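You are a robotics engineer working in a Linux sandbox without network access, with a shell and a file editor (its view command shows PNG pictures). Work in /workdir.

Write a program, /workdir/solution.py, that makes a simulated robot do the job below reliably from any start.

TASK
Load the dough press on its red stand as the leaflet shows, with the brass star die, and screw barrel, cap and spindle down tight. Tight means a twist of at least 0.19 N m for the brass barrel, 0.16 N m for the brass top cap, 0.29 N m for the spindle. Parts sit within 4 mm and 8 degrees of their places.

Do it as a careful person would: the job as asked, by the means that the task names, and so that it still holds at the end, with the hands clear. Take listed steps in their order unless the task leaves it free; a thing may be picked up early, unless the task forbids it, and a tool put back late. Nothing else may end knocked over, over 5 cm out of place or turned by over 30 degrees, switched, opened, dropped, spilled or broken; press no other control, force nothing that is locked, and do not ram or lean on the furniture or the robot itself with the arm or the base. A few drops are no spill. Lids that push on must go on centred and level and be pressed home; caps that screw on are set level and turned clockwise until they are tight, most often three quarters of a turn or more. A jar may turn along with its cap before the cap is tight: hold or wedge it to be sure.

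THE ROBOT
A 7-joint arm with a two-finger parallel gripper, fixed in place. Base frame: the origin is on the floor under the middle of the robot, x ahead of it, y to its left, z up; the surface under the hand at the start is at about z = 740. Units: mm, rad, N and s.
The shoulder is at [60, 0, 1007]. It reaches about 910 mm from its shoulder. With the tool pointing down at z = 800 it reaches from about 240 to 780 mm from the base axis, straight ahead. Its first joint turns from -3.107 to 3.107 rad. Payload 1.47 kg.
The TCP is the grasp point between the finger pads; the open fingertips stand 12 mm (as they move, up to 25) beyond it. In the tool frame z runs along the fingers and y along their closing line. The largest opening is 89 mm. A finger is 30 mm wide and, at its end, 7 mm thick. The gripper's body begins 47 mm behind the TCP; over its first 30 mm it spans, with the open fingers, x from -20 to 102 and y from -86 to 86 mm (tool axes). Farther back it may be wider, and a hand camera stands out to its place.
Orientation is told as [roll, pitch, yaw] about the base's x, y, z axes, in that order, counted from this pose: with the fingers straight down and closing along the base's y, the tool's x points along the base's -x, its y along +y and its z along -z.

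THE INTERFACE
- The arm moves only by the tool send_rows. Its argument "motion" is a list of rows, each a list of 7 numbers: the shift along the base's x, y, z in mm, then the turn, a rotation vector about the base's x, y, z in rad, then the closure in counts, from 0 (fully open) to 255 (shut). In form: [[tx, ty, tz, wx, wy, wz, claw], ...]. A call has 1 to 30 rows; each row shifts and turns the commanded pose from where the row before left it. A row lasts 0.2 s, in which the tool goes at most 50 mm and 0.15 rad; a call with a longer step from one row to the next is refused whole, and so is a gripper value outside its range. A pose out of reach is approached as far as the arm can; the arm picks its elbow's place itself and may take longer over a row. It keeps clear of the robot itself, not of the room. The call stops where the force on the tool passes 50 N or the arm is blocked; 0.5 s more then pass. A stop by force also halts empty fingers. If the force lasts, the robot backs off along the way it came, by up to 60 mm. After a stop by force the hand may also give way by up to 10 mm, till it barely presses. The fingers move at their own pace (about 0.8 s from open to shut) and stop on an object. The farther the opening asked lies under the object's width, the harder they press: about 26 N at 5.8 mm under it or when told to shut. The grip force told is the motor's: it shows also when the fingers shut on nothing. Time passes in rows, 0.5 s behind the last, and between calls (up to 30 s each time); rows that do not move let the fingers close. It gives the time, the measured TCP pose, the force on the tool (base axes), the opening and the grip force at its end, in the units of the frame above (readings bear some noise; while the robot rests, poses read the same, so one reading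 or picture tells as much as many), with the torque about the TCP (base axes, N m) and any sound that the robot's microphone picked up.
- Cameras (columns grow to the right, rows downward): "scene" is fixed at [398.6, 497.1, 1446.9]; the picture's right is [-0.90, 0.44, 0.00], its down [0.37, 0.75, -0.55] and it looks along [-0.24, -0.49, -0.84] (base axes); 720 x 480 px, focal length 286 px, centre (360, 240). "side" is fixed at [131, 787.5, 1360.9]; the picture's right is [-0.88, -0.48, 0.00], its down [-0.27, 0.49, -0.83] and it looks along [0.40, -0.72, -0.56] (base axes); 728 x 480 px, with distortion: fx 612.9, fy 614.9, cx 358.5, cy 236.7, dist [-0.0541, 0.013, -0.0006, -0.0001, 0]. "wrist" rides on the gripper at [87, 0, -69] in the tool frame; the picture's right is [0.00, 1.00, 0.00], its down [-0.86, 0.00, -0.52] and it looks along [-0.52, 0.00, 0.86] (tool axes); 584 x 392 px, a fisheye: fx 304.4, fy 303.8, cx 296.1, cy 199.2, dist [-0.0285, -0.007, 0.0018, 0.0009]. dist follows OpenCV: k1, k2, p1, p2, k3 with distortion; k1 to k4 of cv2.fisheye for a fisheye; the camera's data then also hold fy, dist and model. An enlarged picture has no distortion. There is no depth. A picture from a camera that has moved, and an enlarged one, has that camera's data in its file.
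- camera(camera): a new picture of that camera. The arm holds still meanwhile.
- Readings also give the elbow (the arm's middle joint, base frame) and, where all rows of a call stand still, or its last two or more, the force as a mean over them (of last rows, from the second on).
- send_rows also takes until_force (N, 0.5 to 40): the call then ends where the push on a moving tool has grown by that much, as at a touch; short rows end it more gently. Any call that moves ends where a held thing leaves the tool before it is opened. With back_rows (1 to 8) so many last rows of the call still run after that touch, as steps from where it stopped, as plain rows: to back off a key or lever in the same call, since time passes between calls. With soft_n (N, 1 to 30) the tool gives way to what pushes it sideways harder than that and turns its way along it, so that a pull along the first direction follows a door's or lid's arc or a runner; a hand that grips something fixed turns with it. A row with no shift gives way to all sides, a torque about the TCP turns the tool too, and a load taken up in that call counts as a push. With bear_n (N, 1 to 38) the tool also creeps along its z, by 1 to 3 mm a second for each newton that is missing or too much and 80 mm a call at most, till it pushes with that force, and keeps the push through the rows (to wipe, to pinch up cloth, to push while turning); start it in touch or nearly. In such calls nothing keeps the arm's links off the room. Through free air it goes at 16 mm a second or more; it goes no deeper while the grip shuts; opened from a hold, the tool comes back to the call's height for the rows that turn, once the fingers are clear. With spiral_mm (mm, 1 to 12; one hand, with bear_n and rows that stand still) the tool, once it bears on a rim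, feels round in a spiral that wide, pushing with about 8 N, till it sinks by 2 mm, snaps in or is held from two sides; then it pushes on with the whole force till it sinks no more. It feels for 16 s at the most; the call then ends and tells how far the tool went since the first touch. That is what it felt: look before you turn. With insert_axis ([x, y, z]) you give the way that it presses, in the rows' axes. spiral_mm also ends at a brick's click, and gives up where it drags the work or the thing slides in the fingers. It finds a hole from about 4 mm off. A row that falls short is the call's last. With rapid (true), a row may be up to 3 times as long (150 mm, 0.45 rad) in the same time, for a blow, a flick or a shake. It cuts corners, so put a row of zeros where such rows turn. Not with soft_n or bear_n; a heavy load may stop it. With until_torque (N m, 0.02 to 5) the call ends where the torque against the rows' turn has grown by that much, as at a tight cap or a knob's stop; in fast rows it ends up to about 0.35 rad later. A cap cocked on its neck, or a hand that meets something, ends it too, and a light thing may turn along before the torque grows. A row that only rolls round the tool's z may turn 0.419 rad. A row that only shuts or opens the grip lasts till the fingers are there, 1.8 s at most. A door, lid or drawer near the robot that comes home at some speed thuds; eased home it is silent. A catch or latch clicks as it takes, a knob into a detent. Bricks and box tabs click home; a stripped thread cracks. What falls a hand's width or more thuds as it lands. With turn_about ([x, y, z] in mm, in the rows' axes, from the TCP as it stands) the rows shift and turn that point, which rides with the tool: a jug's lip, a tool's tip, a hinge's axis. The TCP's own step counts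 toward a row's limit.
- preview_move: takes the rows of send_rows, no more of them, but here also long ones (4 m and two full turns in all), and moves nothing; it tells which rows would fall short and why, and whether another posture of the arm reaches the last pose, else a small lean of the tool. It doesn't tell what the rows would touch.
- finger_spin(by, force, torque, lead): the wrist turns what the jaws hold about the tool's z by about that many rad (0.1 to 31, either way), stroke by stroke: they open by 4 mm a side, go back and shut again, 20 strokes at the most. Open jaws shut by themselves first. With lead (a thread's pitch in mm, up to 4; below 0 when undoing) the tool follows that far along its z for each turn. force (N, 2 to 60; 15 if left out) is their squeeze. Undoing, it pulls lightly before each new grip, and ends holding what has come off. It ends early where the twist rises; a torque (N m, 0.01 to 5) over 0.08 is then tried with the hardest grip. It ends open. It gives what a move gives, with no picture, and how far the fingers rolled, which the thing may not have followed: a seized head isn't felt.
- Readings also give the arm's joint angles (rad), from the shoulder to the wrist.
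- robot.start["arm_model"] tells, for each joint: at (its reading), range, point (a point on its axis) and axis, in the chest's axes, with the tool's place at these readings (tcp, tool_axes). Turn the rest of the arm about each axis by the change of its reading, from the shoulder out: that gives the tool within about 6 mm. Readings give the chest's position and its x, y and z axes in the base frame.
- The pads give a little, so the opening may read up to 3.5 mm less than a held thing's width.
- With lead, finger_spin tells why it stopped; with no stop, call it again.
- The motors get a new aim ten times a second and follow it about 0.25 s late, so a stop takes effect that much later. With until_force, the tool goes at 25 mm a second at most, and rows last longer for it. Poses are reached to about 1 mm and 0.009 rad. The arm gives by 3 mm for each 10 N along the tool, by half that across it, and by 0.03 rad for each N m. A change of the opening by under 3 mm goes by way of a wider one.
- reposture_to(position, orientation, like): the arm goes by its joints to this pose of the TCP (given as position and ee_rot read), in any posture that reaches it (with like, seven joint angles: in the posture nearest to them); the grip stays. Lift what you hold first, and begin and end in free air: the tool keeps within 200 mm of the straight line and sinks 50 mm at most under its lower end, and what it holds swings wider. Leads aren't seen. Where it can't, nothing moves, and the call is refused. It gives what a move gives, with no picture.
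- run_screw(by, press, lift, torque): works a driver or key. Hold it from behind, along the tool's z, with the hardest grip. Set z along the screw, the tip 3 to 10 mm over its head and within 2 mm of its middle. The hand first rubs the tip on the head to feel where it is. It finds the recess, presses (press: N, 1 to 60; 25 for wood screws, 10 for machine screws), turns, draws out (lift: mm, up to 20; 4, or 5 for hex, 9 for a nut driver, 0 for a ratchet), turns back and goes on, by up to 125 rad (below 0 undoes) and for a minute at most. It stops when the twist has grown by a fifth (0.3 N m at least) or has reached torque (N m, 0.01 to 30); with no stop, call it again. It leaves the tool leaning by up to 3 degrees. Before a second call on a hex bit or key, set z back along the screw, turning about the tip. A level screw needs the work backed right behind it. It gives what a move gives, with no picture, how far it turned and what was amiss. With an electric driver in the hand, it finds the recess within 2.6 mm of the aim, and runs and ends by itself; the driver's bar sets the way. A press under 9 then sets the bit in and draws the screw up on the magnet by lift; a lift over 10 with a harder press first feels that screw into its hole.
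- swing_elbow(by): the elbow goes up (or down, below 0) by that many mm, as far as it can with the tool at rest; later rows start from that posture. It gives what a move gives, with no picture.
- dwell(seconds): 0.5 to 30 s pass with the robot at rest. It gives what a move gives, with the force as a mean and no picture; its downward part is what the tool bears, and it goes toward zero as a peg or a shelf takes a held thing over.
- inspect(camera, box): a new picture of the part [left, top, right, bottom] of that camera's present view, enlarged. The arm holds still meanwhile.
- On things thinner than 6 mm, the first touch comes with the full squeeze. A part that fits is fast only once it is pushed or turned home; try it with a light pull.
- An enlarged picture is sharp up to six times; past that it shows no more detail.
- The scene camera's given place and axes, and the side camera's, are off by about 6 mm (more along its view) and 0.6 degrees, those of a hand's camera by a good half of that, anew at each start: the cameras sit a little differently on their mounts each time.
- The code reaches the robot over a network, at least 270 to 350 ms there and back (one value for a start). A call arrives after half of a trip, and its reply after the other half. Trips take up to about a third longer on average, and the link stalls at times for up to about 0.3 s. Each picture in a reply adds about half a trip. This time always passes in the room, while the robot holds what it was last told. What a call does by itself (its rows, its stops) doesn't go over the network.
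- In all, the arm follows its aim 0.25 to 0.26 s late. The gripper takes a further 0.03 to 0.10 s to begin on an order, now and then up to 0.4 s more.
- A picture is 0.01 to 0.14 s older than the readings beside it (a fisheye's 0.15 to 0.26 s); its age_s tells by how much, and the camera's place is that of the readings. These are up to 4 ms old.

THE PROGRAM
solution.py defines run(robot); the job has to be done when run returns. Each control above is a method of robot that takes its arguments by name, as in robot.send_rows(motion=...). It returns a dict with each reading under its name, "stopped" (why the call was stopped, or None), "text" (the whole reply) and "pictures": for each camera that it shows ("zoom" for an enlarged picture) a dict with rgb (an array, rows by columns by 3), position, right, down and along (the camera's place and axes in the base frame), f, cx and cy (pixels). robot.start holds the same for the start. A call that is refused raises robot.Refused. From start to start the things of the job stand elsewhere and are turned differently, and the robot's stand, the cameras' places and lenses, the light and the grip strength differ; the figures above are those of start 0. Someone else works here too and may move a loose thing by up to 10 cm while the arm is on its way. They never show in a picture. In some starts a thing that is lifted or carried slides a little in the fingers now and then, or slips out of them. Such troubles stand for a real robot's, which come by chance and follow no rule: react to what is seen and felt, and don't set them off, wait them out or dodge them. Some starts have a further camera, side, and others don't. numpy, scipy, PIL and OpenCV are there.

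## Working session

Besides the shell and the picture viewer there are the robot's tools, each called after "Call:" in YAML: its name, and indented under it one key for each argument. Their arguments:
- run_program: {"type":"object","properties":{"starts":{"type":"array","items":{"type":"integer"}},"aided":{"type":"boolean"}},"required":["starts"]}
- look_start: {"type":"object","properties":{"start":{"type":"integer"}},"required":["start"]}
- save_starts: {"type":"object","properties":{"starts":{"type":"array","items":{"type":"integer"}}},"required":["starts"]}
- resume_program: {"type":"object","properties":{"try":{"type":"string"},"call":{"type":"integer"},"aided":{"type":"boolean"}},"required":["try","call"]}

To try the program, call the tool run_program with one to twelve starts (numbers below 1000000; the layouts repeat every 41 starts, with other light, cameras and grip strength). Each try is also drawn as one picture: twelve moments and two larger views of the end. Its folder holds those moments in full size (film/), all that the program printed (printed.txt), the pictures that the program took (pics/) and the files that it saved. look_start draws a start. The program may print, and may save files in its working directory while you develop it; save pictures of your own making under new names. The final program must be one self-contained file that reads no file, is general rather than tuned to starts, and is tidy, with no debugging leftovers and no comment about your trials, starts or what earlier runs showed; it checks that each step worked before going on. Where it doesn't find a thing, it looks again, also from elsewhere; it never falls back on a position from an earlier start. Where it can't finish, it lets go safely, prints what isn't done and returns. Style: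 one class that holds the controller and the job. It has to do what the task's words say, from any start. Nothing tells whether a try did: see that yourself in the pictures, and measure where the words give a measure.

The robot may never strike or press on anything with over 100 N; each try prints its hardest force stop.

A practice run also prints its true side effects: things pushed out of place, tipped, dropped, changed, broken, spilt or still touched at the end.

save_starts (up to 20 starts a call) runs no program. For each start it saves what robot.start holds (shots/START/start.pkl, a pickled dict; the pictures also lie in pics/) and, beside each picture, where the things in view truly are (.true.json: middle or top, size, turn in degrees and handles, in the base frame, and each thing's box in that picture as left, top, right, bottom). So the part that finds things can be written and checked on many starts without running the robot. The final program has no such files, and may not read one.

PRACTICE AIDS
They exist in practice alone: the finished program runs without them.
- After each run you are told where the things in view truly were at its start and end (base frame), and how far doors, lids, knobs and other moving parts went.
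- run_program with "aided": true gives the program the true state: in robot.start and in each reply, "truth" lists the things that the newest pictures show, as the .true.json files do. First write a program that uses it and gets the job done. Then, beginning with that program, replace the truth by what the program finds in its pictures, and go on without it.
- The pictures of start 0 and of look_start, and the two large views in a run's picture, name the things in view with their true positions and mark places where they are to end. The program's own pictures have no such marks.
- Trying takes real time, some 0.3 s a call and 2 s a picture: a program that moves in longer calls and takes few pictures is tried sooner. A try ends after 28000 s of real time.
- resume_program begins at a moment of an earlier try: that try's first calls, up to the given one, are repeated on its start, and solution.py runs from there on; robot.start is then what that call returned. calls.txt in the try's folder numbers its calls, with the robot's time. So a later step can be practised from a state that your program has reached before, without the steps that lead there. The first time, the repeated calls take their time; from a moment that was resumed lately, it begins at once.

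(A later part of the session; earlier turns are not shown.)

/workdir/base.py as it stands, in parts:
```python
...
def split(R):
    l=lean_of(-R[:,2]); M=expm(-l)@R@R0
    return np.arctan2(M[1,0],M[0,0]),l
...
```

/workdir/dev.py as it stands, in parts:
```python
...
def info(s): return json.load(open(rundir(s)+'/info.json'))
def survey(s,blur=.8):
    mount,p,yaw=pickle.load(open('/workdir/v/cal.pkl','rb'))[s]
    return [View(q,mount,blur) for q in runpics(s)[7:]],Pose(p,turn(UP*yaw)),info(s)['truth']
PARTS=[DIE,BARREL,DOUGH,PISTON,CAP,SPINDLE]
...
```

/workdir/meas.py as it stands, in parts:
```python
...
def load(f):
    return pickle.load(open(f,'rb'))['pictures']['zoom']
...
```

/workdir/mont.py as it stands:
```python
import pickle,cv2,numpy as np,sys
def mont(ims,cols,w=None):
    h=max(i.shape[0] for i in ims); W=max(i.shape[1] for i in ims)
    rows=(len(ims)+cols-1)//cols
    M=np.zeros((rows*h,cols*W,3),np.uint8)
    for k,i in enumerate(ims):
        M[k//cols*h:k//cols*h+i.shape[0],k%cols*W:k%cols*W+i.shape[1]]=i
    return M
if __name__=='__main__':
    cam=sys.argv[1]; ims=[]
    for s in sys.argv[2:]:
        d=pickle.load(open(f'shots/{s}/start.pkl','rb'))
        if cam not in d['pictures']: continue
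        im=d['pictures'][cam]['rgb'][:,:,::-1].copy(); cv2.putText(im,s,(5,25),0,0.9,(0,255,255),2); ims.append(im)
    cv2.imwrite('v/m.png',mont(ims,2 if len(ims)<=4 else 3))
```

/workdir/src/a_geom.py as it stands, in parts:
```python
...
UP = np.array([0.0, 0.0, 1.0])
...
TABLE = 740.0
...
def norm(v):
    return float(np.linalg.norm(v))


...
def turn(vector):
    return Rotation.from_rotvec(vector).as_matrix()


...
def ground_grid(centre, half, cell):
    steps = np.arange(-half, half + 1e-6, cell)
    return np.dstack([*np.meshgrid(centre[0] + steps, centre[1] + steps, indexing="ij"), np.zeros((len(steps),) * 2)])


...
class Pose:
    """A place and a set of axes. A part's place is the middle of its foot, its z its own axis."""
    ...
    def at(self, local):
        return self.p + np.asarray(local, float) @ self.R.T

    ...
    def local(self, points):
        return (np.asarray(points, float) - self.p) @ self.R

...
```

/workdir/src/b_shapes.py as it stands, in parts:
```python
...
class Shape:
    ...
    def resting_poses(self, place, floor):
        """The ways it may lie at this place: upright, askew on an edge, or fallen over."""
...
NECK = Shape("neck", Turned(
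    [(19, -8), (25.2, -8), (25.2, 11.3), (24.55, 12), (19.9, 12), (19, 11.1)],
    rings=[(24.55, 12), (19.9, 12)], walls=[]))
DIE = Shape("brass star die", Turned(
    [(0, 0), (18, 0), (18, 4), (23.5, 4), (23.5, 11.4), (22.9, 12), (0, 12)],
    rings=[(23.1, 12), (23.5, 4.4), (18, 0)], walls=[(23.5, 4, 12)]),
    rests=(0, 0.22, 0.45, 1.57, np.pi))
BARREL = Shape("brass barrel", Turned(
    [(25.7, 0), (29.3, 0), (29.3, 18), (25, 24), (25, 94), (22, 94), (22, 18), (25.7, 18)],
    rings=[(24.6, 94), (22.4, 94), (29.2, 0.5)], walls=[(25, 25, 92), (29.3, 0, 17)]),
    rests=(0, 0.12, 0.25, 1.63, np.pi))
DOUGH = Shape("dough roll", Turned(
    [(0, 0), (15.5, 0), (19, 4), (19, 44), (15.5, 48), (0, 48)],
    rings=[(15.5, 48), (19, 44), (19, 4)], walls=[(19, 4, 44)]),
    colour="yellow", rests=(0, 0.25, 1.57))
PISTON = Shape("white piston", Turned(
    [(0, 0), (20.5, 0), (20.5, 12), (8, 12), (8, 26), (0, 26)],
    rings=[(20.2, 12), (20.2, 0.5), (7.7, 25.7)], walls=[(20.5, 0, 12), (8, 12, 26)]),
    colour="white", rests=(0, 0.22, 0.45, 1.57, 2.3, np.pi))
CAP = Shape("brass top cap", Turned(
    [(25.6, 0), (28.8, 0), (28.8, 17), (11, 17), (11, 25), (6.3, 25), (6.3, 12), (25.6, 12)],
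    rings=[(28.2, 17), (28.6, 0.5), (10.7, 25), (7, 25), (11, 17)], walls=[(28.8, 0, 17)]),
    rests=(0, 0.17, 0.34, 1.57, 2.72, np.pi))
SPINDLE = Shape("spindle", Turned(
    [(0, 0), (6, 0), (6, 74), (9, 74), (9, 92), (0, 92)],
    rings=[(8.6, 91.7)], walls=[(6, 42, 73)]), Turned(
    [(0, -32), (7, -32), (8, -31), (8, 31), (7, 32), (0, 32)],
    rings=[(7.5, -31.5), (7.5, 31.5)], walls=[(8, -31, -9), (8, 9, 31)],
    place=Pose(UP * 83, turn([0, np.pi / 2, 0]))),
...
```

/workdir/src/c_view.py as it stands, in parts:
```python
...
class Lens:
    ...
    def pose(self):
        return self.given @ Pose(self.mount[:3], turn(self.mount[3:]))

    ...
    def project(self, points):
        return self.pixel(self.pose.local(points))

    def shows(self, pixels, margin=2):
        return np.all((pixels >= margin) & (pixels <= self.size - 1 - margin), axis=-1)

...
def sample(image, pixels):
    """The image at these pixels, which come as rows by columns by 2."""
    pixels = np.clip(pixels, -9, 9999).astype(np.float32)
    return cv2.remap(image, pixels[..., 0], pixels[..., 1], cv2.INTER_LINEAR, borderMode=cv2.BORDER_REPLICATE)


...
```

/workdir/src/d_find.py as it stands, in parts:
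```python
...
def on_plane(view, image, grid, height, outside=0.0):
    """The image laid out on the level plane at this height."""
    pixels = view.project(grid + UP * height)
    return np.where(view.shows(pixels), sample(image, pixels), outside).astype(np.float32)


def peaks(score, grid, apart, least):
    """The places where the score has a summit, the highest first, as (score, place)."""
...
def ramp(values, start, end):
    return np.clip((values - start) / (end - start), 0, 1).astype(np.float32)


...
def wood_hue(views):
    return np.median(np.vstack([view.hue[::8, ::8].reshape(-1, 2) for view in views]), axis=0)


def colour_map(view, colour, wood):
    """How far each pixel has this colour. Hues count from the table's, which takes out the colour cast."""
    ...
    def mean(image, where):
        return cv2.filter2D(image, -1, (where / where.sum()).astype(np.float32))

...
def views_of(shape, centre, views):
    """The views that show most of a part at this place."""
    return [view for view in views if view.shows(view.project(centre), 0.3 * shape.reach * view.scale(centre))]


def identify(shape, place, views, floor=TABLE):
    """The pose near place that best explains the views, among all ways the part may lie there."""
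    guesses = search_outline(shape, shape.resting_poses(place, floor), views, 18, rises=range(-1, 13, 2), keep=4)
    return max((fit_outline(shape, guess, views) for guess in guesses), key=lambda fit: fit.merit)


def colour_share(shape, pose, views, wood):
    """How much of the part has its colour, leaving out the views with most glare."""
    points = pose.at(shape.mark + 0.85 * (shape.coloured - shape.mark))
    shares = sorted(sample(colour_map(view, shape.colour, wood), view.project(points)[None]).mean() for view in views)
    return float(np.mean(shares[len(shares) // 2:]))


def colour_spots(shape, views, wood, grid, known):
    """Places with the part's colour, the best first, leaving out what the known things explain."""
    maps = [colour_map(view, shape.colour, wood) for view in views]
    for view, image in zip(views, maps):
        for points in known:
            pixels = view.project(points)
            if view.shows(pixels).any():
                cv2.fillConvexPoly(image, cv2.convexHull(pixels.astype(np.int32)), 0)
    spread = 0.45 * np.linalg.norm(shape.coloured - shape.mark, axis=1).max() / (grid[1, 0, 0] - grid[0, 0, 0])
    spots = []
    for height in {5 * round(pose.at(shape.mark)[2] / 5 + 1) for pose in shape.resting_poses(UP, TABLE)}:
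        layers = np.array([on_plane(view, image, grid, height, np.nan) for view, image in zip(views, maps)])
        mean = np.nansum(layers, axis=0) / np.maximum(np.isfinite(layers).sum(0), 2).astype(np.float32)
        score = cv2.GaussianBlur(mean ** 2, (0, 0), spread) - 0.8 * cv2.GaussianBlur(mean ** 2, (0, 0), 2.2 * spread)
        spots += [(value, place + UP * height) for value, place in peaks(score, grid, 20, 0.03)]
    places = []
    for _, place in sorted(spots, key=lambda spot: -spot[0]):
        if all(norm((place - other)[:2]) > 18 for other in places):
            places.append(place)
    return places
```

```bash
cd /workdir && cat src/e_hand.py col.py dev.py t.py par.sh
```

```text
# ---------------------------------------------------------------- the hand and the arm

FULL_OPENING = 88.7
PAD_HALF_WIDTH = 16.0
CAMERA = Pose(np.array([87.0, 0.0, -69.0]), np.array([[0, 1, 0], [-0.8557, 0, -0.5175], [-0.5175, 0, 0.8557]]).T)
SHOULDER = np.array([60.0, 0.0, 1007.0])
UPPER_ARM, FOREARM = 297.7, 351.1


def fingertip(opening):
    """How far the fingertips stand beyond the TCP."""
    return float(np.sqrt(55 ** 2 - (opening / 2 - 9) ** 2)) - 29.6


def hand_boxes(opening):
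    """One half of the hand as boxes in the tool's frame, the two of the finger first."""
    pad, tip, link = opening / 2, fingertip(opening), 60 + 0.3 * opening
    return np.array([
        [[-16, pad, tip - 8], [16, pad + 7, tip]],
        [[-16, pad, tip - 40], [16, pad + 14, tip - 8]],
        [[-16, pad, tip - 60], [16, pad + 20, tip - 38]],
        [[-16, pad, -80], [16, (pad + 20 + link) / 2, tip - 48]],
        [[-16, pad, -80], [16, link, tip - 58]],
        [[-22, 0, -70], [29, 52, -47]],
        [[-38, 0, -150], [38, 52, -66]],
        [[-57, 0, -122], [-30, 18, -78]],
        [[74, 0, -98], [111, 16, -61]],
        [[30, 0, -128], [80, 10, -80]],
        [[-45, 0, -300], [45, 56, -150]]], float)


def box_corners(boxes):
    """The corners of the boxes and of their mirror images."""
    picks = np.indices((2, 2, 2)).reshape(3, 8).T
    corners = boxes[:, picks, np.arange(3)].reshape(-1, 3)
    return np.vstack([corners, corners * [1, -1, 1]])


def box_gaps(boxes, local):
    """For each box, how far the nearest of the points is from it or from its mirror image."""
    local = np.c_[local[:, 0], np.abs(local[:, 1]), local[:, 2]]
    outside = np.maximum(np.maximum(boxes[:, None, 0] - local, local - boxes[:, None, 1]), 0)
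    return np.sqrt((outside ** 2).sum(2).min(1, initial=1e6))


def azimuth(point):
    return float(np.arctan2(point[1] - SHOULDER[1], point[0] - SHOULDER[0]))


def posture(tool):
    """With the elbow up: the arm's stretch, the wrist's bend and the last joint's angle."""
    flange = tool.along(-247) - SHOULDER
    forearm = outward = unit(flange * [1, 1, 0])
    for _ in range(3):
        across = unit(forearm - tool.axis * (forearm @ tool.axis))
        across = across if across @ outward > 0 else -across
        wrist = flange - 76 * across
        stretch = norm(wrist)
        dip = np.arccos(np.clip((stretch ** 2 + FOREARM ** 2 - UPPER_ARM ** 2) / (2 * stretch * FOREARM), -1, 1))
        forearm = turn(unit(np.cross(UP, wrist)) * (dip + 0.22)) @ unit(wrist)
    bend = np.arctan2(forearm @ across, forearm @ tool.axis)
    return stretch, float(bend), float(np.arctan2(-across @ tool.R[:, 1], across @ tool.R[:, 0]))


def reachable(tool, spare=8.0):
    stretch, bend, roll = posture(tool)
    return 135 + spare < stretch < UPPER_ARM + FOREARM - spare and bend > 0.15 and abs(roll) < 2.75


def rolled_axes(point, roll, lean=0.0):
    """The tool's axes over this point, with the last joint near roll and the back leaning to the robot."""
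    bearing = azimuth(point)
    return tool_axes(bearing - np.pi - roll, UP * np.cos(lean) - heading(bearing) * np.sin(lean))


def sweep(start, goal, step, start_roll=None):
    """Poses from start to goal, on an arc round the shoulder and within the last joint's range."""
    ends = []
    for pose, joint in ((start, start_roll), (goal, None)):
        yaw, lean = yaw_and_lean(pose.R)
        bearing, joint = azimuth(pose.p), posture(pose)[2] if joint is None else joint
        roll = joint + wrap(bearing - np.pi - yaw - joint)
        ends.append(np.r_[norm((pose.p - SHOULDER)[:2]), bearing, pose.p[2], roll, turn(-UP * bearing) @ lean])
    change = ends[1] - ends[0]
    length = norm([change[0], change[1] * max(ends[0][0], ends[1][0]), change[2]])
    angle = abs(change[1] - change[3]) + norm(change[4:]) + abs(change[1]) * max(norm(end[4:]) for end in ends)
    poses = []
    for radius, bearing, height, roll, *lean in np.linspace(*ends, int(max(length / step, angle / 0.14)) + 2):
        axes = turn(turn(UP * bearing) @ lean) @ tool_axes(bearing - np.pi - roll)
        poses.append(Pose(SHOULDER * [1, 1, 0] + radius * heading(bearing) + UP * height, axes))
    return poses


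def viewing_pose(target, roll, distance, slant, floor, lean=0.0):
    """A tool pose with the target in the picture, slant off the tool's axis, and the hand above floor."""
    ray = np.array([-np.sin(slant), 0, np.cos(slant)])
    corners = box_corners(hand_boxes(FULL_OPENING))
    for lean in np.arange(lean, 1.0, 0.1):
        axes = rolled_axes(target, roll, lean)
        tool = Pose(target - axes @ (CAMERA.p + distance * ray), axes)
        rise = max(0.0, floor - tool.at(corners)[:, 2].min())
        tool = tool.shifted(axes @ ray * rise / (axes @ ray)[2])
        if reachable(tool, 20):
            return tool
    return None


class Mishap(Exception):
    pass
class C:
    def __init__(self, robot):
        self.robot, self.state = robot, robot.start
        self.mount = np.zeros(6); self.claw = 0
        self.wrist_picture = robot.start["pictures"]["wrist"]
    @property
    def tool(self):
        return Pose(np.array(self.state["position"], float), Rotation.from_euler("xyz", self.state["ee_rot"]).as_matrix() @ TOOL_DOWN)
    def send(self, rows, **options):
        self.state = self.robot.send_rows(motion=[[*map(float, row), self.claw] for row in rows], **options)
        return self.state["stopped"]
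    def move(self, goal, step=45.0, **options):
        poses = sweep(self.tool, goal, step, self.state["joint angles"][6])
        rows = [np.r_[b.p - a.p, turn_vector(b.R @ a.R.T)] for a, b in zip(poses, poses[1:])] + [np.zeros(6)] * 2
        for k in range(0, len(rows), 30):
            if self.send(rows[k:k + 30], **options): print(self.state['text']); break
        err=norm(self.tool.p-goal.p)
    def zoom(self, point, radius):
        camera = self.tool @ CAMERA
        lens = Lens({**self.wrist_picture, "position": camera.p, **dict(zip(("right", "down", "along"), camera.R.T))}, self.mount)
        middle, half = lens.project(point), max(radius * lens.scale(point), 25)
        box = np.r_[np.maximum(middle - half, 0), np.minimum(middle + half, lens.size)]
        r = self.robot.inspect(camera="wrist", box=[int(v) for v in box])
        for t in r['truth']: self.truth[t['name']]=t
        return View(r["pictures"]["zoom"], self.mount)
    def run(self):
        self.truth={}
        views=[View(p,blur=.5) for p in self.robot.start['pictures'].values()]
        place=stand_candidates(views)[0][1]
        self.move(Pose(np.r_[self.tool.p[:2],1110],self.tool.R))
        goal=viewing_pose(place,-1.57,380,.4,1040)
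        mid=Pose(np.r_[self.tool.p[:2],1110],rolled_axes(self.tool.p,-1.57))
        self.state=self.robot.reposture_to(position=mid.p.tolist(),orientation=Rotation.from_matrix(mid.R@TOOL_DOWN).as_euler('xyz').tolist(),like=[azimuth(mid.p),-0.1,0.,1.8,0.,1.4,-1.57])
        V=[]
        for roll in (-1.57,1.57):
            self.move(viewing_pose(place,roll,380,.4,1040)); V.append(self.zoom(place,110))
        place=stand_candidates(V)[0][1]
        yaws=np.arange(90)*np.pi/90
        p=search_outline(NECK,[upright(place)],V[0],15)[0][1]
        f=fit_outline(NECK,p,V,reaches=(8,6,4,3,2,1,.6),level=True,mount=self.mount)
        for roll,dist,slant,lean in ((2.5,175,.55,0),(1.2,210,.3,.4),(0,175,.55,0),(-1.2,175,.55,.4),(-2.5,200,.3,0)):
            self.move(viewing_pose(f.pose.along(12),roll,dist,slant,880,lean)); V.append(self.zoom(f.pose.along(12),45))
        f=fit_outline(NECK,f.pose,V,reaches=(6,4,3,2,1,.6,.5,.5),level=True,mount=self.mount)
        yaw=yaws[np.argmax(sum(plate_scores(v,f.pose.p,yaws) for v in V[:2]))]
        if np.cos(yaw-azimuth(place))<0: yaw-=np.pi
        stand=Pose(f.pose.p,turn(UP*yaw))
        tiles=[stand.at([x,y,-50]) for x,y in ((-130,210),(-130,-40),(-130,-290),(130,-290),(130,-40),(130,210))]
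        self.move(Pose(self.tool.p+UP*100,self.tool.R))
        for roll,order in ((-1.57,tiles),(1.57,tiles[::-1])):
            for t in order:
                g=viewing_pose(t,roll,430,.37,1030)
                if g is None: print('NOVIEW',t); continue
                self.move(g); self.zoom(t,170)
        import json
        json.dump(dict(mount=self.mount.tolist(),stand=stand.p.tolist(),yaw=yaw,truth=self.truth),open('info.json','w'))
def run(robot):
    np.set_printoptions(suppress=True,precision=4)
    C(robot).run()
import glob,pickle,json,time,sys,os
for f in sorted(glob.glob('/workdir/src/[a-e]_*.py')): exec(compile(open(f).read(),f,'exec'))
from mont import mont
np.set_printoptions(suppress=True,precision=3,linewidth=170)
def lz(f): return list(pickle.load(open(f,'rb'))['pictures'].values())[0]
def draw(view,shape,pose,im=None,z=1,col=(255,0,255),hidden=None):
    if im is None: im=cv2.resize(np.clip(view.rgb,0,255).astype(np.uint8)[:,:,::-1],None,fx=z,fy=z,interpolation=cv2.INTER_CUBIC).copy()
    for u in view.outline(shape,pose,2.5,hidden)[1]:
        if np.all(np.abs(u)<5000): cv2.circle(im,tuple(np.round(((u+.5)*z-.5)*16).astype(int)),14,col,-1,cv2.LINE_AA,4)
    return im
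def loadpic(path):
    d=json.load(open(path[:-4]+'.json')); d['rgb']=cv2.imread(path)[:,:,::-1].copy(); return d
def tilts(shape,xy,angles=(0,.2,.4),z=741):
    out=[]
    for t in angles:
        for a in np.arange(1 if t==0 else 8 if t<.3 else 12)*2*np.pi/(8 if t<.3 else 12):
            R=turn(heading(a)*t); c=R@shape.middle
            out.append(Pose(np.array([xy[0]-c[0],xy[1]-c[1],z-(shape.skin@R.T)[:,2].min()]),R))
    return out
def rundir(s): return glob.glob(f'/workdir/runs/01[2-5]_start{s}')[0]
def runpics(s): return [loadpic(f) for f in sorted(glob.glob(rundir(s)+'/pics/*_zoom.png'))]
def info(s): return json.load(open(rundir(s)+'/info.json'))
def survey(s,blur=.8):
    mount,p,yaw=pickle.load(open('/workdir/v/cal.pkl','rb'))[s]
    return [View(q,mount,blur) for q in runpics(s)[7:]],Pose(p,turn(UP*yaw)),info(s)['truth']
PARTS=[DIE,BARREL,DOUGH,PISTON,CAP,SPINDLE]
def crop(view,shape,pose,size=300,mark=True,extra=1.25):
    c=pose.at(shape.middle); h=shape.reach*extra*view.scale(c); u=view.project(c); z=size/(2*h)
    M=np.array([[z,0,size/2-z*u[0]],[0,z,size/2-z*u[1]]]); im=cv2.warpAffine(np.clip(view.rgb,0,255).astype(np.uint8)[:,:,::-1],M,(size,size),flags=cv2.INTER_CUBIC)
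    if mark:
        for p in view.outline(shape,pose,4)[1]: cv2.circle(im,tuple(np.round((M@np.r_[p,1])*16).astype(int)),14,(255,0,255),-1,cv2.LINE_AA,4)
    return im
from dev import *
for s in range(int(sys.argv[1]),31,2):
    V,stand,T=survey(s); t=time.time(); out=[]; wood=wood_hue(V); grid=ground_grid(stand.at([0,-40,0]),520,3)
    known=[stand.at(NECK.skin)]
    for sh in (DOUGH,BARREL,CAP,DIE,PISTON,SPINDLE):
        c=np.array(T[sh.name]['centre']); res=[]
        for k,p in enumerate(colour_spots(sh,V,wood,grid,known)[:6]):
            W=views_of(sh,p,V)
            if len(W)<2: continue
            f=identify(sh,p,W); cs=colour_share(sh,f.pose,W,wood)
            res.append((f.merit*cs,k,norm(f.pose.at(sh.middle)-c),f.support,cs,f.pose))
        res.sort(key=lambda r:-r[0]); tr=[r for r in res if r[2]<6]; fa=[r for r in res if r[2]>=25]
        known.append(res[0][5].at(sh.skin))
        out.append(('!' if res[0][2]>6 else '')+(f'#{min(r[1] for r in tr)} {tr[0][3]:.2f} {tr[0][4]:.2f}' if tr else 'MISS')+(f' / {fa[0][3]:.2f} {fa[0][4]:.2f}' if fa else ' / -'))
    print(s,' | '.join(out),round(time.time()-t))
#!/bin/bash
export OMP_NUM_THREADS=1 OPENBLAS_NUM_THREADS=1 OPENCV_FOR_THREADS_NUM=1
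f=$1; shift
python -W ignore -u $f 0 "$@" > v/o0.txt 2>&1 & python -W ignore -u $f 1 "$@" > v/o1.txt 2>&1; wait
cat v/o0.txt v/o1.txt | sort -n -s -k1,1
```

View /workdir/start0/pics/000_side.png

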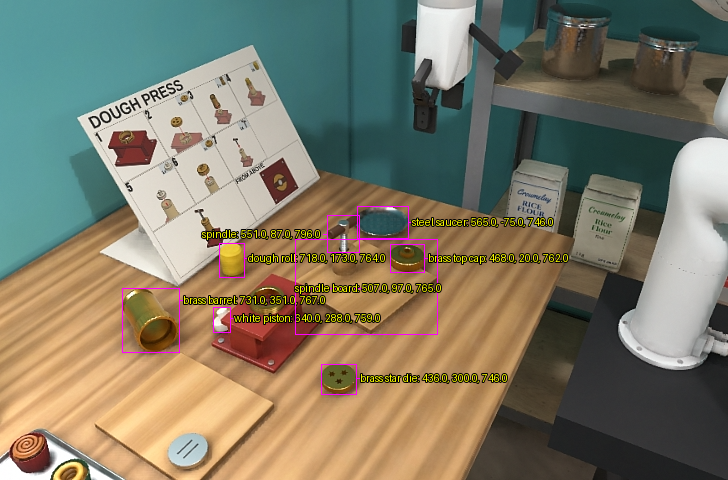

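```bash
cd /workdir && cat zm.py mont.py mech.py | head -150; python - <<'E'
import json
d=json.load(open('runs/012_start3/info.json')) if __import__('os').path.exists('runs/012_start3/info.json') else None
for k,v in d['truth'].items(): print(k,{a:b for a,b in v.items() if a!='name'})
E
```

```text
import cv2,glob,sys
from mont import mont
r=sys.argv[1]; f=[x for x in sorted(glob.glob(f'runs/{r}*/pics/*.png')) if '/000_' not in x]
a=int(sys.argv[2]) if len(sys.argv)>2 else 0; b=int(sys.argv[3]) if len(sys.argv)>3 else 999
f=f[a:b]; ims=[]
for x in f:
    i=cv2.imread(x); s=400/max(i.shape[:2]); i=cv2.resize(i,None,fx=s,fy=s,interpolation=cv2.INTER_AREA); cv2.putText(i,x.split('/')[-1][:3],(3,15),0,.5,(0,255,255),1); ims.append(i)
cv2.imwrite('v/m1.png',mont(ims,min(5,len(ims)))); print(len(f))
import pickle,cv2,numpy as np,sys
def mont(ims,cols,w=None):
    h=max(i.shape[0] for i in ims); W=max(i.shape[1] for i in ims)
    rows=(len(ims)+cols-1)//cols
    M=np.zeros((rows*h,cols*W,3),np.uint8)
    for k,i in enumerate(ims):
        M[k//cols*h:k//cols*h+i.shape[0],k%cols*W:k%cols*W+i.shape[1]]=i
    return M
if __name__=='__main__':
    cam=sys.argv[1]; ims=[]
    for s in sys.argv[2:]:
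        d=pickle.load(open(f'shots/{s}/start.pkl','rb'))
        if cam not in d['pictures']: continue
        im=d['pictures'][cam]['rgb'][:,:,::-1].copy(); cv2.putText(im,s,(5,25),0,0.9,(0,255,255),2); ims.append(im)
    cv2.imwrite('v/m.png',mont(ims,2 if len(ims)<=4 else 3))
def run(robot):
    m=M(robot); m.mount[:]=[-.2,-2.01,-2.74,-4.39e-3,-2.33e-3,-9.6e-4]; N=np.array([620.05,120.4,814.5])
    Y=-2.4; R=tool_axes(Y)
    def over(h,z):
        m.go([*N[:2],m.T.p[2]],R); m.fine(np.array([*N[:2],z])-R@h.p,R)
    m.note(robot.finger_spin(by=20,force=20,torque=0.3,lead=3),'spin',True); m.side(N+UP*30,70)
    m.claw=cnt(75); m.go(m.T.p+UP*70)
    p=m.measure(DOUGH,(476,-180),Y); h=m.pick(DOUGH,p,34,38,Y,970); h=m.inhand(DOUGH,h); over(h,903)
    m.rows([[0,0,-2,0,0,0]]*25,until_force=4); print('foot',(m.T@h).p); m.grip(50); m.go(m.T.p+UP*60); m.side(N+UP*50,70)
    p=m.measure(PISTON,(782,110),Y); h=m.pick(PISTON,p,13.5,16,Y,960); h=m.inhand(PISTON,h); over(h,903)
    m.rows([[0,0,-2,0,0,0]]*15,until_force=4); print('foot',(m.T@h).p); m.grip(26); m.go(m.T.p+UP*60); m.side(N+UP*50,70); m.zoom(N+UP*85,40,'top')
    p=m.measure(CAP,(759,-174),Y); h=m.pick(CAP,p,3,58,Y,960); h=m.inhand(CAP,h); over(h,903)
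    m.rows([[0,0,-1.5,0,0,0]]*15,until_force=4); print('foot',(m.T@h).p); m.side(N+UP*80,70)
    m.note(robot.finger_spin(by=30,force=20,torque=0.26,lead=3),'spin',True); m.side(N+UP*80,70)
    m.claw=cnt(80); m.go(m.T.p+UP*70); m.zoom(N+UP*95,45,'capon')
    p=m.measure(SPINDLE,(690,-55),-3.)
    yaw=np.arctan2(p.R[1,0],p.R[0,0]); print('yaw',yaw)
    m.go(m.T.p+UP*30)
    Y=yaw if abs(wrap(yaw-np.pi))<np.pi/2 else yaw+np.pi; R=tool_axes(Y)
    h=m.pick(SPINDLE,p,68,18,Y,1030); h=m.inhand(SPINDLE,h); over(h,918)
    m.rows([[0,0,-1.5,0,0,0]]*20,until_force=4); print('foot',(m.T@h).p); m.side(N+UP*120,70)
    m.note(robot.finger_spin(by=30,force=20,torque=0.42,lead=3),'spin',True); m.side(N+UP*120,70)Traceback (most recent call last):
  File "<stdin>", line 3, in <module>
TypeError: 'NoneType' object is not subscriptable
```

```bash
cd /workdir && cat > t2.py <<'E'
from dev import *
T=info(3)['truth']
for k,v in T.items(): print(k,{a:b for a,b in v.items() if a not in('name','box')})
cal=pickle.load(open('v/cal.pkl','rb'))
for s in range(31):
    T=info(s)['truth']; st=Pose(cal[s][1],turn(UP*cal[s][2]))
    print(s,' '.join(f"{k[:9]}:{st.local(v['centre'])[:2].round().astype(int).tolist()}" for k,v in T.items() if 'centre' in v and k not in [p.name for p in PARTS] and 'stand' not in k) if s<4 else '',end='')
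E
python t2.py
```

```text
brass star die {'centre': [451.0, 17.0, 746.0], 'size': [47.0, 47.0, 12.0], 'yaw': -151.0, 'tilt': 0, 'foot_top_z': [740.0, 752.0]}
dough roll {'centre': [476.0, -180.0, 764.0], 'size': [38.0, 38.0, 48.0], 'yaw': 84.0, 'tilt': 0, 'foot_top_z': [740.0, 788.0]}
white piston {'centre': [782.0, 110.0, 753.0], 'size': [41.0, 41.0, 26.0], 'yaw': 7.0, 'tilt': 0, 'foot_top_z': [740.0, 766.0]}
brass barrel {'centre': [457.0, 117.0, 787.0], 'size': [59.0, 59.0, 94.0], 'yaw': -69.0, 'tilt': 0, 'foot_top_z': [740.0, 834.0]}
brass top cap {'centre': [759.0, -174.0, 752.0], 'size': [58.0, 58.0, 25.0], 'yaw': -27.0, 'tilt': 0, 'foot_top_z': [740.0, 765.0]}
spindle {'centre': [690.0, -55.0, 796.0], 'size': [64.0, 18.0, 92.0], 'yaw': -90.0, 'tilt': 0, 'foot_top_z': [750.0, 842.0]}
die board {'centre': [645.0, 285.0, 745.0], 'size': [150.0, 170.0, 10.0], 'yaw': -90.0, 'tilt': 0, 'foot_top_z': [740.0, 750.0]}
steel ribbon die {'centre': [595.0, 327.0, 755.0], 'size': [47.0, 47.0, 10.0], 'yaw': -90.0, 'tilt': 0, 'foot_top_z': [750.0, 760.0]}
spindle board {'centre': [645.0, -55.0, 765.0], 'size': [170.0, 170.0, 50.0], 'yaw': -90.0, 'tilt': 0, 'foot_top_z': [740.0, 790.0]}
orange laddu {'centre': [590.0, 513.0, 763.0], 'size': [42.0, 41.0, 38.0], 'yaw': 137.0, 'tilt': 0, 'foot_top_z': [744.0, 781.0]}
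cup of fried rings {'centre': [663.0, 513.0, 760.0], 'size': [42.0, 41.0, 32.0], 'yaw': -82.0, 'tilt': 0, 'foot_top_z': [744.0, 776.0]}
cup of fried coils {'centre': [736.0, 440.0, 760.0], 'size': [42.0, 41.0, 32.0], 'yaw': 106.0, 'tilt': 0, 'foot_top_z': [744.0, 775.0]}
press leaflet {'centre': [939.0, 23.0, 873.0], 'size': [420.0, 193.0, 265.0], 'yaw': -84.0, 'tilt': 0, 'foot_top_z': [740.0, 1005.0]}
steel saucer {'centre': [615.0, -225.0, 746.0], 'size': [100.0, 98.0, 13.0], 'yaw': 90.0, 'tilt': 0, 'foot_top_z': [740.0, 753.0]}
square steel tray {'centre': [663.0, 513.0, 746.0], 'size': [215.0, 215.0, 12.0], 'yaw': -90.0, 'tilt': 0, 'foot_top_z': [740.0, 752.0]}
rice flour tin lid {'centre': [400.0, -640.0, 1064.0], 'size': [122.0, 122.0, 15.0], 'yaw': 90.0, 'tilt': 0, 'foot_top_z': [1057.0, 1072.0]}
rice flour tin {'centre': [400.0, -640.0, 1008.0], 'size': [114.0, 114.0, 120.0], 'yaw': 90.0, 'tilt': 0, 'foot_top_z': [948.0, 1068.0]}
0 die board:[-1, 179] steel rib:[-50, 222] spindle b:[-57, -175] orange la:[-43, 392] cup of fr:[30, 395] cup of fr:[105, 324] press lea:[298, -220] steel sau:[7, -345] square st:[30, 395] rice flou:[-193, -767] rice flou:[-193, -767]1 die board:[19, 166] steel rib:[-32, 206] orange la:[-46, 464] spindle b:[80, -160] cup of fr:[102, 397] cup of fr:[105, 324] press lea:[325, -89] steel sau:[21, -338] square st:[29, 394] rice flou:[-193, -767] rice flou:[-193, -767]2 die board:[16, 166] steel rib:[-36, 206] press lea:[279, -55] spindle b:[68, -173] orange la:[-51, 391] cup of fr:[22, 396] cup of fr:[99, 326] steel sau:[13, -344] square st:[22, 396]3 die board:[19, 165] steel rib:[-32, 206] spindle b:[31, -174] orange la:[-44, 391] cup of fr:[29, 394] cup of fr:[105, 323] press lea:[322, -86] steel sau:[7, -345] square st:[29, 394] rice flou:[-193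, -768] rice flou:[-193, -768]4 5 6 7 8 9 10 11 12 13 14 15 16 17 18 19 20 21 22 23 24 25 26 27 28 29 30 
```

```bash
cd /workdir && cat > t2.py <<'E'
from dev import *
cal=pickle.load(open('v/cal.pkl','rb'))
for s in range(31):
    T=info(s)['truth']; st=Pose(cal[s][1],turn(UP*cal[s][2]))
    L=T['press leaflet']; lf=Pose(np.array(L['centre']),turn(UP*np.radians(L['yaw']+90)))
    near=[]
    for p in PARTS:
        c=np.array(T[p.name]['centre']); q=lf.local(c); d=np.hypot(max(-96-q[0],0),max(abs(q[1])-210,0))
        if d<110: near.append(f"{p.name.split()[-1]}:{q[0]+96:.0f},{q[1]:.0f}")
        if 'square steel tray' in T:
            q=st.local(c)-st.local(T['square steel tray']['centre'])
            if np.abs(q[:2]).max()<107+70: near.append(f"TRAY {p.name.split()[-1]} {np.abs(q[:2]).max()-107:.0f}")
    print(s,'stand',st.p[:2].round(),round(np.degrees(cal[s][2])),'leaf',st.local(lf.at([-96,0,0]))[:2].round(),round(L['yaw']+90-np.degrees(cal[s][2])),L['size'],near,[k for k in T if 'gift' in k or 'box' in k])
E
python t2.py
```

```text
0 stand [570. 270.] -2 leaf [ 202. -222.] 1 [420.0, 193.0, 265.0] ['barrel:-38,310', 'roll:-48,132'] []
1 stand [520.  20.] -2 leaf [230. -84.] -3 [420.0, 193.0, 265.0] ['piston:-96,107', 'spindle:-103,-72'] []
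2 stand [ 629. -177.] -48 leaf [183. -63.] 5 [420.0, 193.0, 265.0] ['barrel:-36,276', 'piston:-70,134', 'spindle:-79,-96'] []
3 stand [620. 120.] -2 leaf [ 227. -100.] 8 [420.0, 193.0, 265.0] ['piston:-51,103', 'cap:-104,-177'] []
4 stand [520. 120.] 2 leaf [ 212. -179.] -8 [420.0, 193.0, 265.0] ['die:-93,200', 'piston:-39,-194'] []
5 stand [520. 220.] -2 leaf [235. -94.] 8 [420.0, 193.0, 265.0] ['roll:-81,-47'] []
6 stand [520. 220.] -2 leaf [235. -34.] 5 [420.0, 193.0, 265.0] ['piston:-78,-125'] []
7 stand [520. 320.] -2 leaf [ 196. -171.] -3 [420.0, 193.0, 265.0] ['roll:-46,-159'] []
8 stand [520. 320.] -2 leaf [236. -11.] 2 [420.0, 193.0, 265.0] ['piston:-89,-238'] []
9 stand [520. 319.] -2 leaf [ 248. -100.] 1 [420.0, 193.0, 265.0] ['barrel:-73,275', 'roll:-82,-188', 'piston:-80,79'] []
10 stand [520. 220.] -4 leaf [240. -73.] -2 [420.0, 193.0, 265.0] ['barrel:-84,279', 'cap:-107,64'] []
11 stand [570. 270.] -2 leaf [ 232. -166.] -4 [420.0, 193.0, 265.0] ['TRAY barrel 52', 'cap:-88,86'] []
12 stand [570. 271.] -4 leaf [ 185. -172.] -3 [420.0, 193.0, 265.0] ['barrel:-52,258', 'cap:-101,123', 'spindle:-103,-3'] []
13 stand [520. 320.] -2 leaf [ 254. -141.] 2 [420.0, 193.0, 265.0] ['TRAY barrel 34'] []
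14 stand [570. 270.] -2 leaf [ 247. -149.] 3 [420.0, 193.0, 265.0] [] []
15 stand [520. 270.] -2 leaf [235.  -8.] -1 [420.0, 193.0, 265.0] ['TRAY barrel 64', 'piston:-59,9'] []
16 stand [570. 320.] -2 leaf [261. -59.] -1 [420.0, 193.0, 265.0] [] []
17 stand [520. 320.] -4 leaf [211. -75.] 1 [420.0, 193.0, 265.0] ['die:-74,80', 'roll:-106,-229', 'piston:-53,-69'] []
18 stand [570.  70.] -2 leaf [ 164. -235.] 0 [420.0, 193.0, 265.0] ['die:-21,305', 'TRAY barrel 43', 'roll:-67,215', 'piston:-61,-54', 'spindle:-87,63'] []
19 stand [ 382. -495.] -46 leaf [244. -48.] -5 [420.0, 193.0, 265.0] ['spindle:-101,-144'] []
20 stand [520. 220.] -2 leaf [ 233. -108.] -2 [420.0, 193.0, 265.0] ['barrel:-91,113'] []
21 stand [520. 320.] -2 leaf [249. -65.] 7 [420.0, 193.0, 265.0] ['die:-98,104', 'roll:-83,-233'] []
22 stand [520. 320.] -2 leaf [ 217. -153.] 1 [420.0, 193.0, 265.0] ['die:-57,138', 'spindle:-74,-14'] []
23 stand [519. 320.] -2 leaf [ 226. -108.] 6 [420.0, 193.0, 265.0] ['die:-80,151', 'piston:-102,-126'] []
24 stand [565. 311.] 48 leaf [199. -24.] 0 [420.0, 193.0, 265.0] ['barrel:-64,-6', 'roll:-59,-160'] []
25 stand [520. 320.] -2 leaf [200. -16.] 1 [420.0, 193.0, 265.0] ['die:-58,61'] []
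26 stand [495. 452.] 40 leaf [244. -30.] 11 [420.0, 193.0, 265.0] [] []
27 stand [569.  70.] -2 leaf [259. -79.] -1 [420.0, 193.0, 265.0] ['TRAY die 41', 'barrel:-92,231', 'spindle:-104,-92'] []
28 stand [519. 320.] -2 leaf [ 226. -145.] -2 [420.0, 193.0, 265.0] ['cap:-62,-192', 'spindle:-102,-27'] []
29 stand [569. 321.] -2 leaf [250. -58.] -4 [420.0, 193.0, 265.0] ['piston:-102,76', 'cap:-56,-242'] []
30 stand [424. 523.] 42 leaf [ 209. -214.] 13 [420.0, 193.0, 265.0] ['spindle:-91,80'] []
```

```bash
cd /workdir && cat > t2.py <<'E'
from dev import *
def roughness(views,grid,height):
    cell=grid[1,0,0]-grid[0,0,0]
    L=[]
    for view in views:
        flat=np.dstack([on_plane(view,view.tone[...,k],grid,height,np.nan) for k in range(3)])
        gx,gy=np.gradient(flat,axis=(0,1))
        L.append(np.sqrt((gx**2+gy**2).sum(2))/cell)
    return np.nan_to_num(np.nanmean(L,axis=0),nan=1)
ims=[]
for s in (0,7,13,19,22,27):
    V,stand,T=survey(s); grid=ground_grid(stand.at([0,-40,0]),380,1.5)
    r=roughness(V,grid,745)
    print(np.percentile(r,[10,30,50,70]))
    ims.append(cv2.applyColorMap(np.clip(r/0.06*255,0,255).astype(np.uint8)[::-1,::-1],cv2.COLORMAP_TURBO))
cv2.imwrite('v/m1.png',mont(ims,3))
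E
python -W ignore t2.py
```

```text
[0.005 0.009 0.013 0.022]
[0.005 0.009 0.013 0.021]
[0.005 0.009 0.013 0.021]
[0.005 0.01  0.015 0.029]
[0.005 0.009 0.013 0.021]
[0.006 0.009 0.014 0.022]
```

View /workdir/v/m1.png

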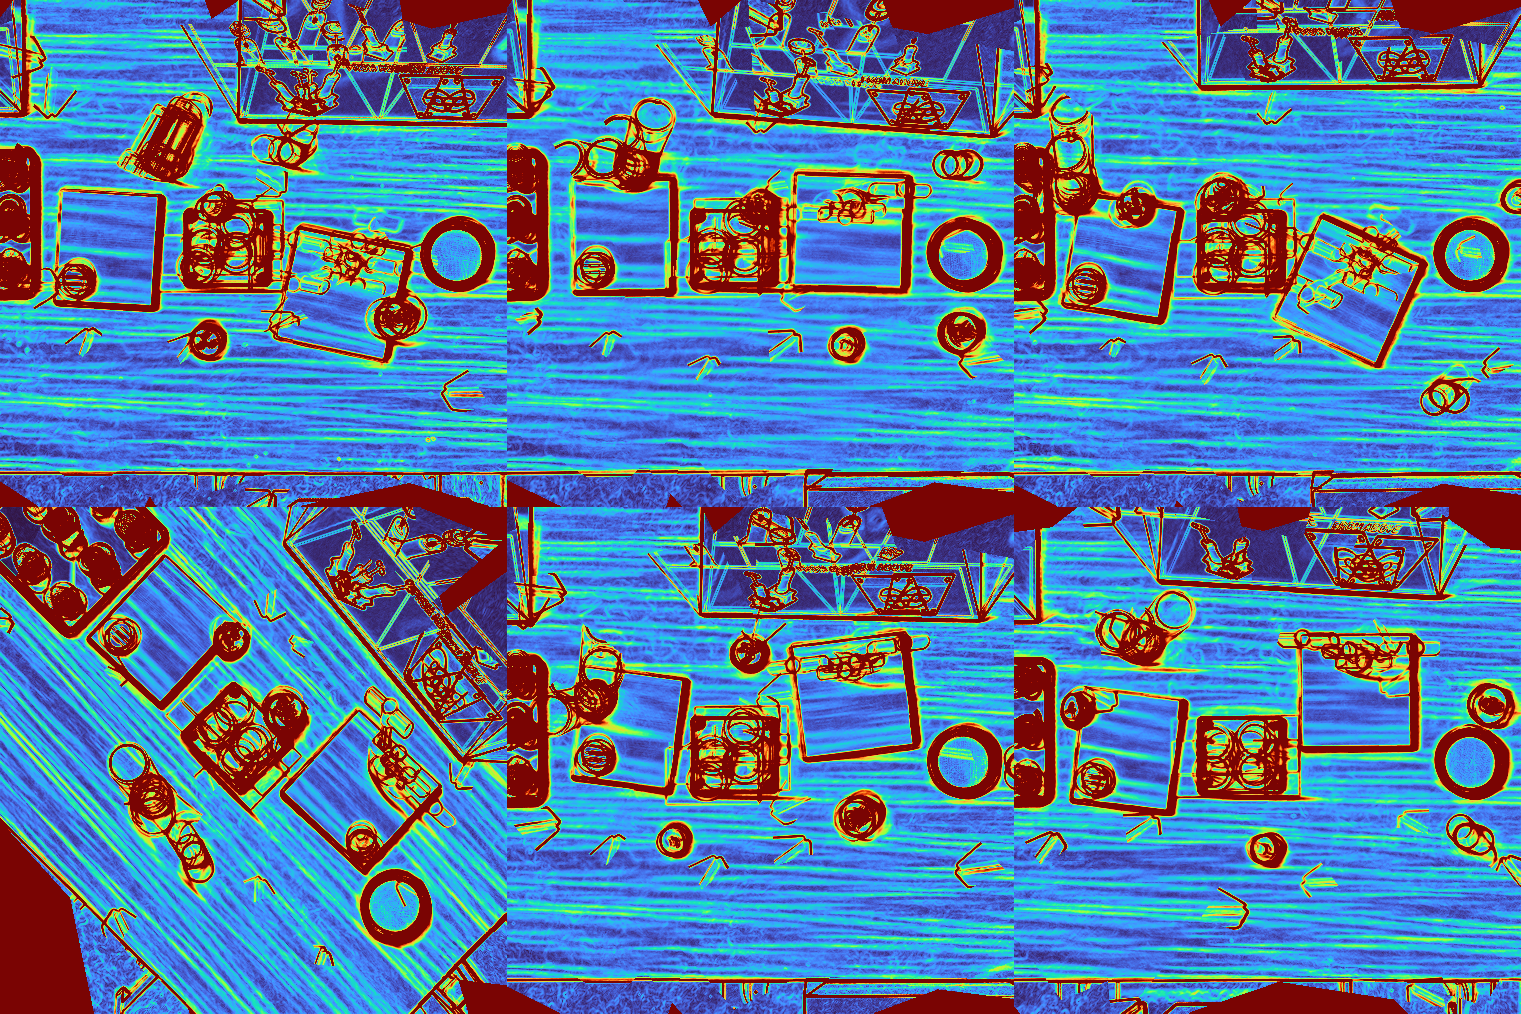

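```bash
cd /workdir && python - <<'E'
import re
p='src/d_find.py'; s=open(p).read()
s=s[:s.index('def colour_share')]+'''def colour_share(shape, pose, views, wood):
    """How much of the part has its colour, in the view with the least glare."""
    points = pose.at(shape.mark + 0.85 * (shape.coloured - shape.mark))
    return max(float(sample(colour_map(view, shape.colour, wood), view.project(points)[None]).mean()) for view in views)


def colour_spots(shape, views, wood, grid, floor, known):
    """Places with the part's colour, the best first, leaving out what the known things explain."""
    maps = [colour_map(view, shape.colour, wood) for view in views]
    for view, image in zip(views, maps):
        for points in known:
            pixels = view.project(points)
            if view.shows(pixels).any():
                cv2.fillConvexPoly(image, cv2.convexHull(pixels.astype(np.int32)), 0)
    spread = 0.45 * np.linalg.norm(shape.coloured - shape.mark, axis=1).max() / (grid[1, 0, 0] - grid[0, 0, 0])
    spots = []
    for height in {5 * round(pose.at(shape.mark)[2] / 5 + 1) for pose in shape.resting_poses(UP, floor)}:
        layers = np.array([on_plane(view, image, grid, height, np.nan) for view, image in zip(views, maps)])
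        seen, layers = np.isfinite(layers).sum(0), np.nan_to_num(layers)
        agreed = (layers.max(0) * layers.sum(0) / np.maximum(seen, 1) * (seen > 1)).astype(np.float32)
        score = cv2.GaussianBlur(agreed, (0, 0), spread) - 0.9 * cv2.GaussianBlur(agreed, (0, 0), 2.2 * spread)
        spots += [(value, place + UP * height) for value, place in peaks(score, grid, 20, 0.03)]
    places = []
    for _, place in sorted(spots, key=lambda spot: -spot[0]):
        if all(norm((place - other)[:2]) > 18 for other in places):
            places.append(place)
    return places


def roughness(views, grid):
    """For each place on the table, how strong an edge most views show there."""
    layers = []
    for view in views:
        flat = np.dstack([on_plane(view, channel, grid, TABLE + 5, np.nan) for channel in cv2.split(view.tone)])
        layers.append(np.sqrt(sum((slope ** 2).sum(2) for slope in np.gradient(flat, axis=(0, 1)))))
    typical = np.ma.median(np.ma.masked_invalid(layers), axis=0).filled(9.0)
    return ramp(typical / (grid[1, 0, 0] - grid[0, 0, 0]), 0.03, 0.06)
'''
open(p,'w').write(s)
E
cat > t.py <<'E'
from dev import *
for s in range(int(sys.argv[1]),31,2):
    V,stand,T=survey(s); t=time.time(); out=[]; wood=wood_hue(V); grid=ground_grid(stand.at([0,-40,0]),520,3)
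    known=[stand.at(NECK.skin)]
    for sh in (DOUGH,BARREL,CAP,DIE,PISTON,SPINDLE):
        c=np.array(T[sh.name]['centre']); res=[]
        spots=colour_spots(sh,V,wood,grid,TABLE,known)
        rank=[k for k,p in enumerate(spots) if norm((p-c)[:2])<18]
        for k,p in enumerate(spots[:4]):
            W=views_of(sh,p,V)
            if len(W)<2: continue
            f=identify(sh,p,W); cs=colour_share(sh,f.pose,W,wood)
            res.append((f.merit*cs,k,norm(f.pose.at(sh.middle)-c),f.support,cs,f.pose))
        res.sort(key=lambda r:-r[0]); tr=[r for r in res if r[2]<6]; fa=[r for r in res if r[2]>=25]
        known.append(res[0][5].at(sh.skin))
        who=lambda r:min((norm(r[5].p-v['centre']),k) for k,v in T.items())[1].split()[-1]
        out.append(('!' if res[0][2]>6 else '')+(f'#{min(r[1] for r in tr)} {tr[0][3]:.2f} {tr[0][4]:.2f}' if tr else f'MISS{rank}')+(f' / #{fa[0][1]} {fa[0][3]:.2f} {fa[0][4]:.2f} {who(fa[0])}' if fa and fa[0][3]>.45 and fa[0][4]>.35 else ''))
    print(s,' | '.join(out),round(time.time()-t))
E
./par.sh t.py
```

```text
0 #0 0.79 1.00 | #0 0.94 0.99 / #1 0.62 1.00 cap | #0 0.96 0.98 | #0 1.00 1.00 / #2 0.65 0.47 rings | #1 0.88 0.98 | #1 0.86 0.67 / #3 0.51 0.43 coils 26
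1 #0 0.80 1.00 | #0 0.72 0.98 | #0 0.80 0.97 | #0 0.97 1.00 / #3 0.72 0.65 rings | #1 0.87 1.00 | #0 0.70 0.71 26
2 #0 0.80 1.00 | #0 0.84 1.00 | #0 0.96 1.00 / #2 0.52 0.42 laddu | #0 0.94 1.00 / #1 0.62 0.73 laddu | #1 0.79 1.00 / #0 0.46 1.00 die | #0 0.68 0.68 23
3 #0 0.77 1.00 | #0 0.80 0.98 | #0 0.92 0.99 | #0 0.95 1.00 / #1 0.56 0.58 laddu | #1 0.89 1.00 | #0 0.79 0.74 23
4 #0 0.81 1.00 | #0 0.59 1.00 | #0 0.84 1.00 | #1 0.86 1.00 / #2 0.52 0.63 tray | #2 0.82 1.00 / #0 0.49 1.00 die | #1 0.72 0.71 23
5 #0 0.86 1.00 | #0 0.82 1.00 | #1 0.96 0.99 / #0 0.49 0.76 die | #0 0.97 0.99 / #1 0.59 0.49 laddu | #0 0.90 1.00 | #0 0.80 0.72 22
6 #0 0.74 1.00 | #0 0.70 0.98 | #1 0.76 0.99 | #0 0.82 1.00 / #1 0.63 0.54 tray | #1 0.79 1.00 / #0 0.48 1.00 die | #1 0.61 0.66 23
7 #0 0.66 1.00 | #0 0.70 0.99 | #0 0.85 0.99 | #0 0.66 1.00 / #2 0.58 0.48 laddu | #0 0.63 1.00 | #1 0.59 0.73 23
8 #0 0.81 1.00 | #0 0.84 1.00 | #0 0.93 0.97 | #0 0.97 1.00 / #3 0.59 0.46 rings | #1 0.88 1.00 | #0 0.81 0.73 22
9 #0 0.76 1.00 | #0 0.77 0.99 / #1 0.45 1.00 cap | #0 0.95 0.99 | !MISS[4] | #1 0.74 1.00 | #1 0.67 0.67 / #0 0.51 0.38 coils 21
10 #0 0.73 1.00 | #0 0.71 0.99 / #1 0.53 0.88 cap | #1 0.93 1.00 / #2 0.56 0.38 die | #0 0.90 0.99 / #1 0.67 0.63 tray | #0 0.87 1.00 | #0 0.82 0.73 30
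11 #0 0.64 1.00 | #0 0.73 0.99 / #1 0.52 0.54 cap | #1 0.83 0.99 / #3 0.46 0.77 laddu | #0 0.93 1.00 / #1 0.47 0.73 laddu | #1 0.70 1.00 / #0 0.52 1.00 die | #0 0.71 0.69 / #2 0.47 0.38 coils 30
12 #0 0.71 1.00 | #0 0.70 0.99 | #1 0.85 0.99 / #2 0.52 0.36 laddu | #0 0.88 1.00 / #1 0.60 0.51 laddu | #1 0.87 1.00 / #0 0.46 1.00 die | #0 0.63 0.72 29
13 #0 0.79 1.00 | #0 0.73 0.99 | #1 0.81 0.94 | #0 0.94 1.00 / #1 0.63 0.63 laddu | #1 0.93 1.00 / #0 0.46 1.00 die | #0 0.75 0.58 32
14 #0 0.72 1.00 | #0 0.73 1.00 | #1 0.84 0.98 | #0 0.78 0.96 / #1 0.54 0.44 laddu | !MISS[4] | #0 0.72 0.75 / #2 0.46 0.36 coils 29
15 #0 0.78 1.00 | #0 0.63 1.00 / #1 0.49 0.67 cap | #1 0.86 1.00 | #0 0.91 1.00 / #3 0.57 0.50 coils | #1 0.87 1.00 | #1 0.72 0.70 / #0 0.46 0.35 rings 29
16 #0 0.91 1.00 | #0 0.75 1.00 | #0 0.89 0.99 / #1 0.47 0.79 die | #0 0.98 1.00 / #3 0.54 0.61 coils | #1 0.86 1.00 / #0 0.52 1.00 die | #2 0.77 0.72 / #1 0.53 0.43 coils 33
17 #0 0.79 1.00 | #0 0.79 0.99 | #0 0.92 0.99 / #3 0.58 0.44 laddu | #0 0.97 1.00 / #1 0.68 0.62 laddu | #1 0.96 1.00 | #0 0.80 0.75 31
18 #0 0.86 1.00 | #0 0.76 1.00 | #0 0.86 1.00 / #1 0.46 0.56 die | !MISS[4, 5] / #2 0.49 1.00 coils | #1 0.91 1.00 / #0 0.47 1.00 die | #0 0.82 0.76 28
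19 #0 0.82 1.00 | #0 0.81 0.96 | #1 0.94 0.99 | #0 0.95 1.00 / #1 0.55 0.80 laddu | #0 0.90 1.00 / #1 0.47 1.00 die | #0 0.85 0.72 30
20 #0 0.85 0.99 | !MISS[0] / #1 0.57 0.69 cap | #0 0.91 0.98 / #1 0.45 0.73 die | #0 0.99 0.98 / #2 0.63 0.54 rings | #1 0.79 1.00 | #0 0.85 0.71 27
21 #0 0.79 1.00 | #0 0.76 1.00 | #0 0.85 0.99 / #2 0.53 0.36 laddu | #1 0.93 1.00 / #0 0.66 0.45 laddu | #0 0.85 1.00 | #2 0.68 0.70 25
22 #0 0.72 1.00 | #0 0.83 1.00 | #0 0.87 1.00 / #1 0.52 0.69 die | #1 0.94 1.00 / #0 0.58 0.64 laddu | #1 0.72 1.00 | #0 0.66 0.72 31
23 #0 0.79 1.00 | #0 0.76 1.00 / #1 0.55 0.66 cap | #0 0.91 1.00 / #2 0.53 0.37 laddu | #0 0.97 1.00 / #3 0.56 0.62 laddu | #1 0.89 1.00 / #0 0.49 1.00 die | #0 0.83 0.74 25
24 #0 0.83 1.00 | #0 0.77 0.94 | #1 0.95 0.98 / #2 0.55 0.45 laddu | #0 1.00 0.99 / #3 0.62 0.72 rings | #0 0.86 1.00 | #0 0.79 0.76 26
25 #0 0.72 1.00 | #0 0.83 1.00 | #0 0.96 0.91 | !MISS[4] / #1 0.54 0.65 tray | #1 0.75 1.00 | #1 0.79 0.69 25
26 #0 0.82 1.00 | #0 0.75 0.96 | #1 0.90 0.99 / #0 0.47 0.79 die | #0 0.96 1.00 / #3 0.56 0.41 coils | #1 0.84 1.00 / #0 0.48 0.97 die | #1 0.79 0.67 26
27 #0 0.74 1.00 | #0 0.79 0.99 | #0 0.86 0.99 | #0 0.93 1.00 / #1 0.56 0.88 tray | #1 0.76 1.00 | #0 0.57 0.64 / #3 0.47 0.36 rings 25
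28 #0 0.78 1.00 | #0 0.80 0.99 | #0 0.93 0.99 | #0 0.93 1.00 / #2 0.53 0.55 rings | #0 0.92 1.00 / #1 0.47 0.96 die | #0 0.79 0.75 23
29 #0 0.82 1.00 | #0 0.73 0.99 | #1 0.87 0.99 / #2 0.51 0.44 laddu | #0 0.84 1.00 / #2 0.50 0.44 rings | #0 0.87 1.00 | #1 0.77 0.66 26
30 #0 0.84 1.00 | #0 0.76 0.98 / #1 0.50 1.00 cap | #0 0.92 0.99 / #1 0.49 0.75 die | #0 0.95 1.00 / #3 0.67 0.41 rings | #1 0.86 1.00 / #0 0.52 1.00 die | #3 0.66 0.68 20
```

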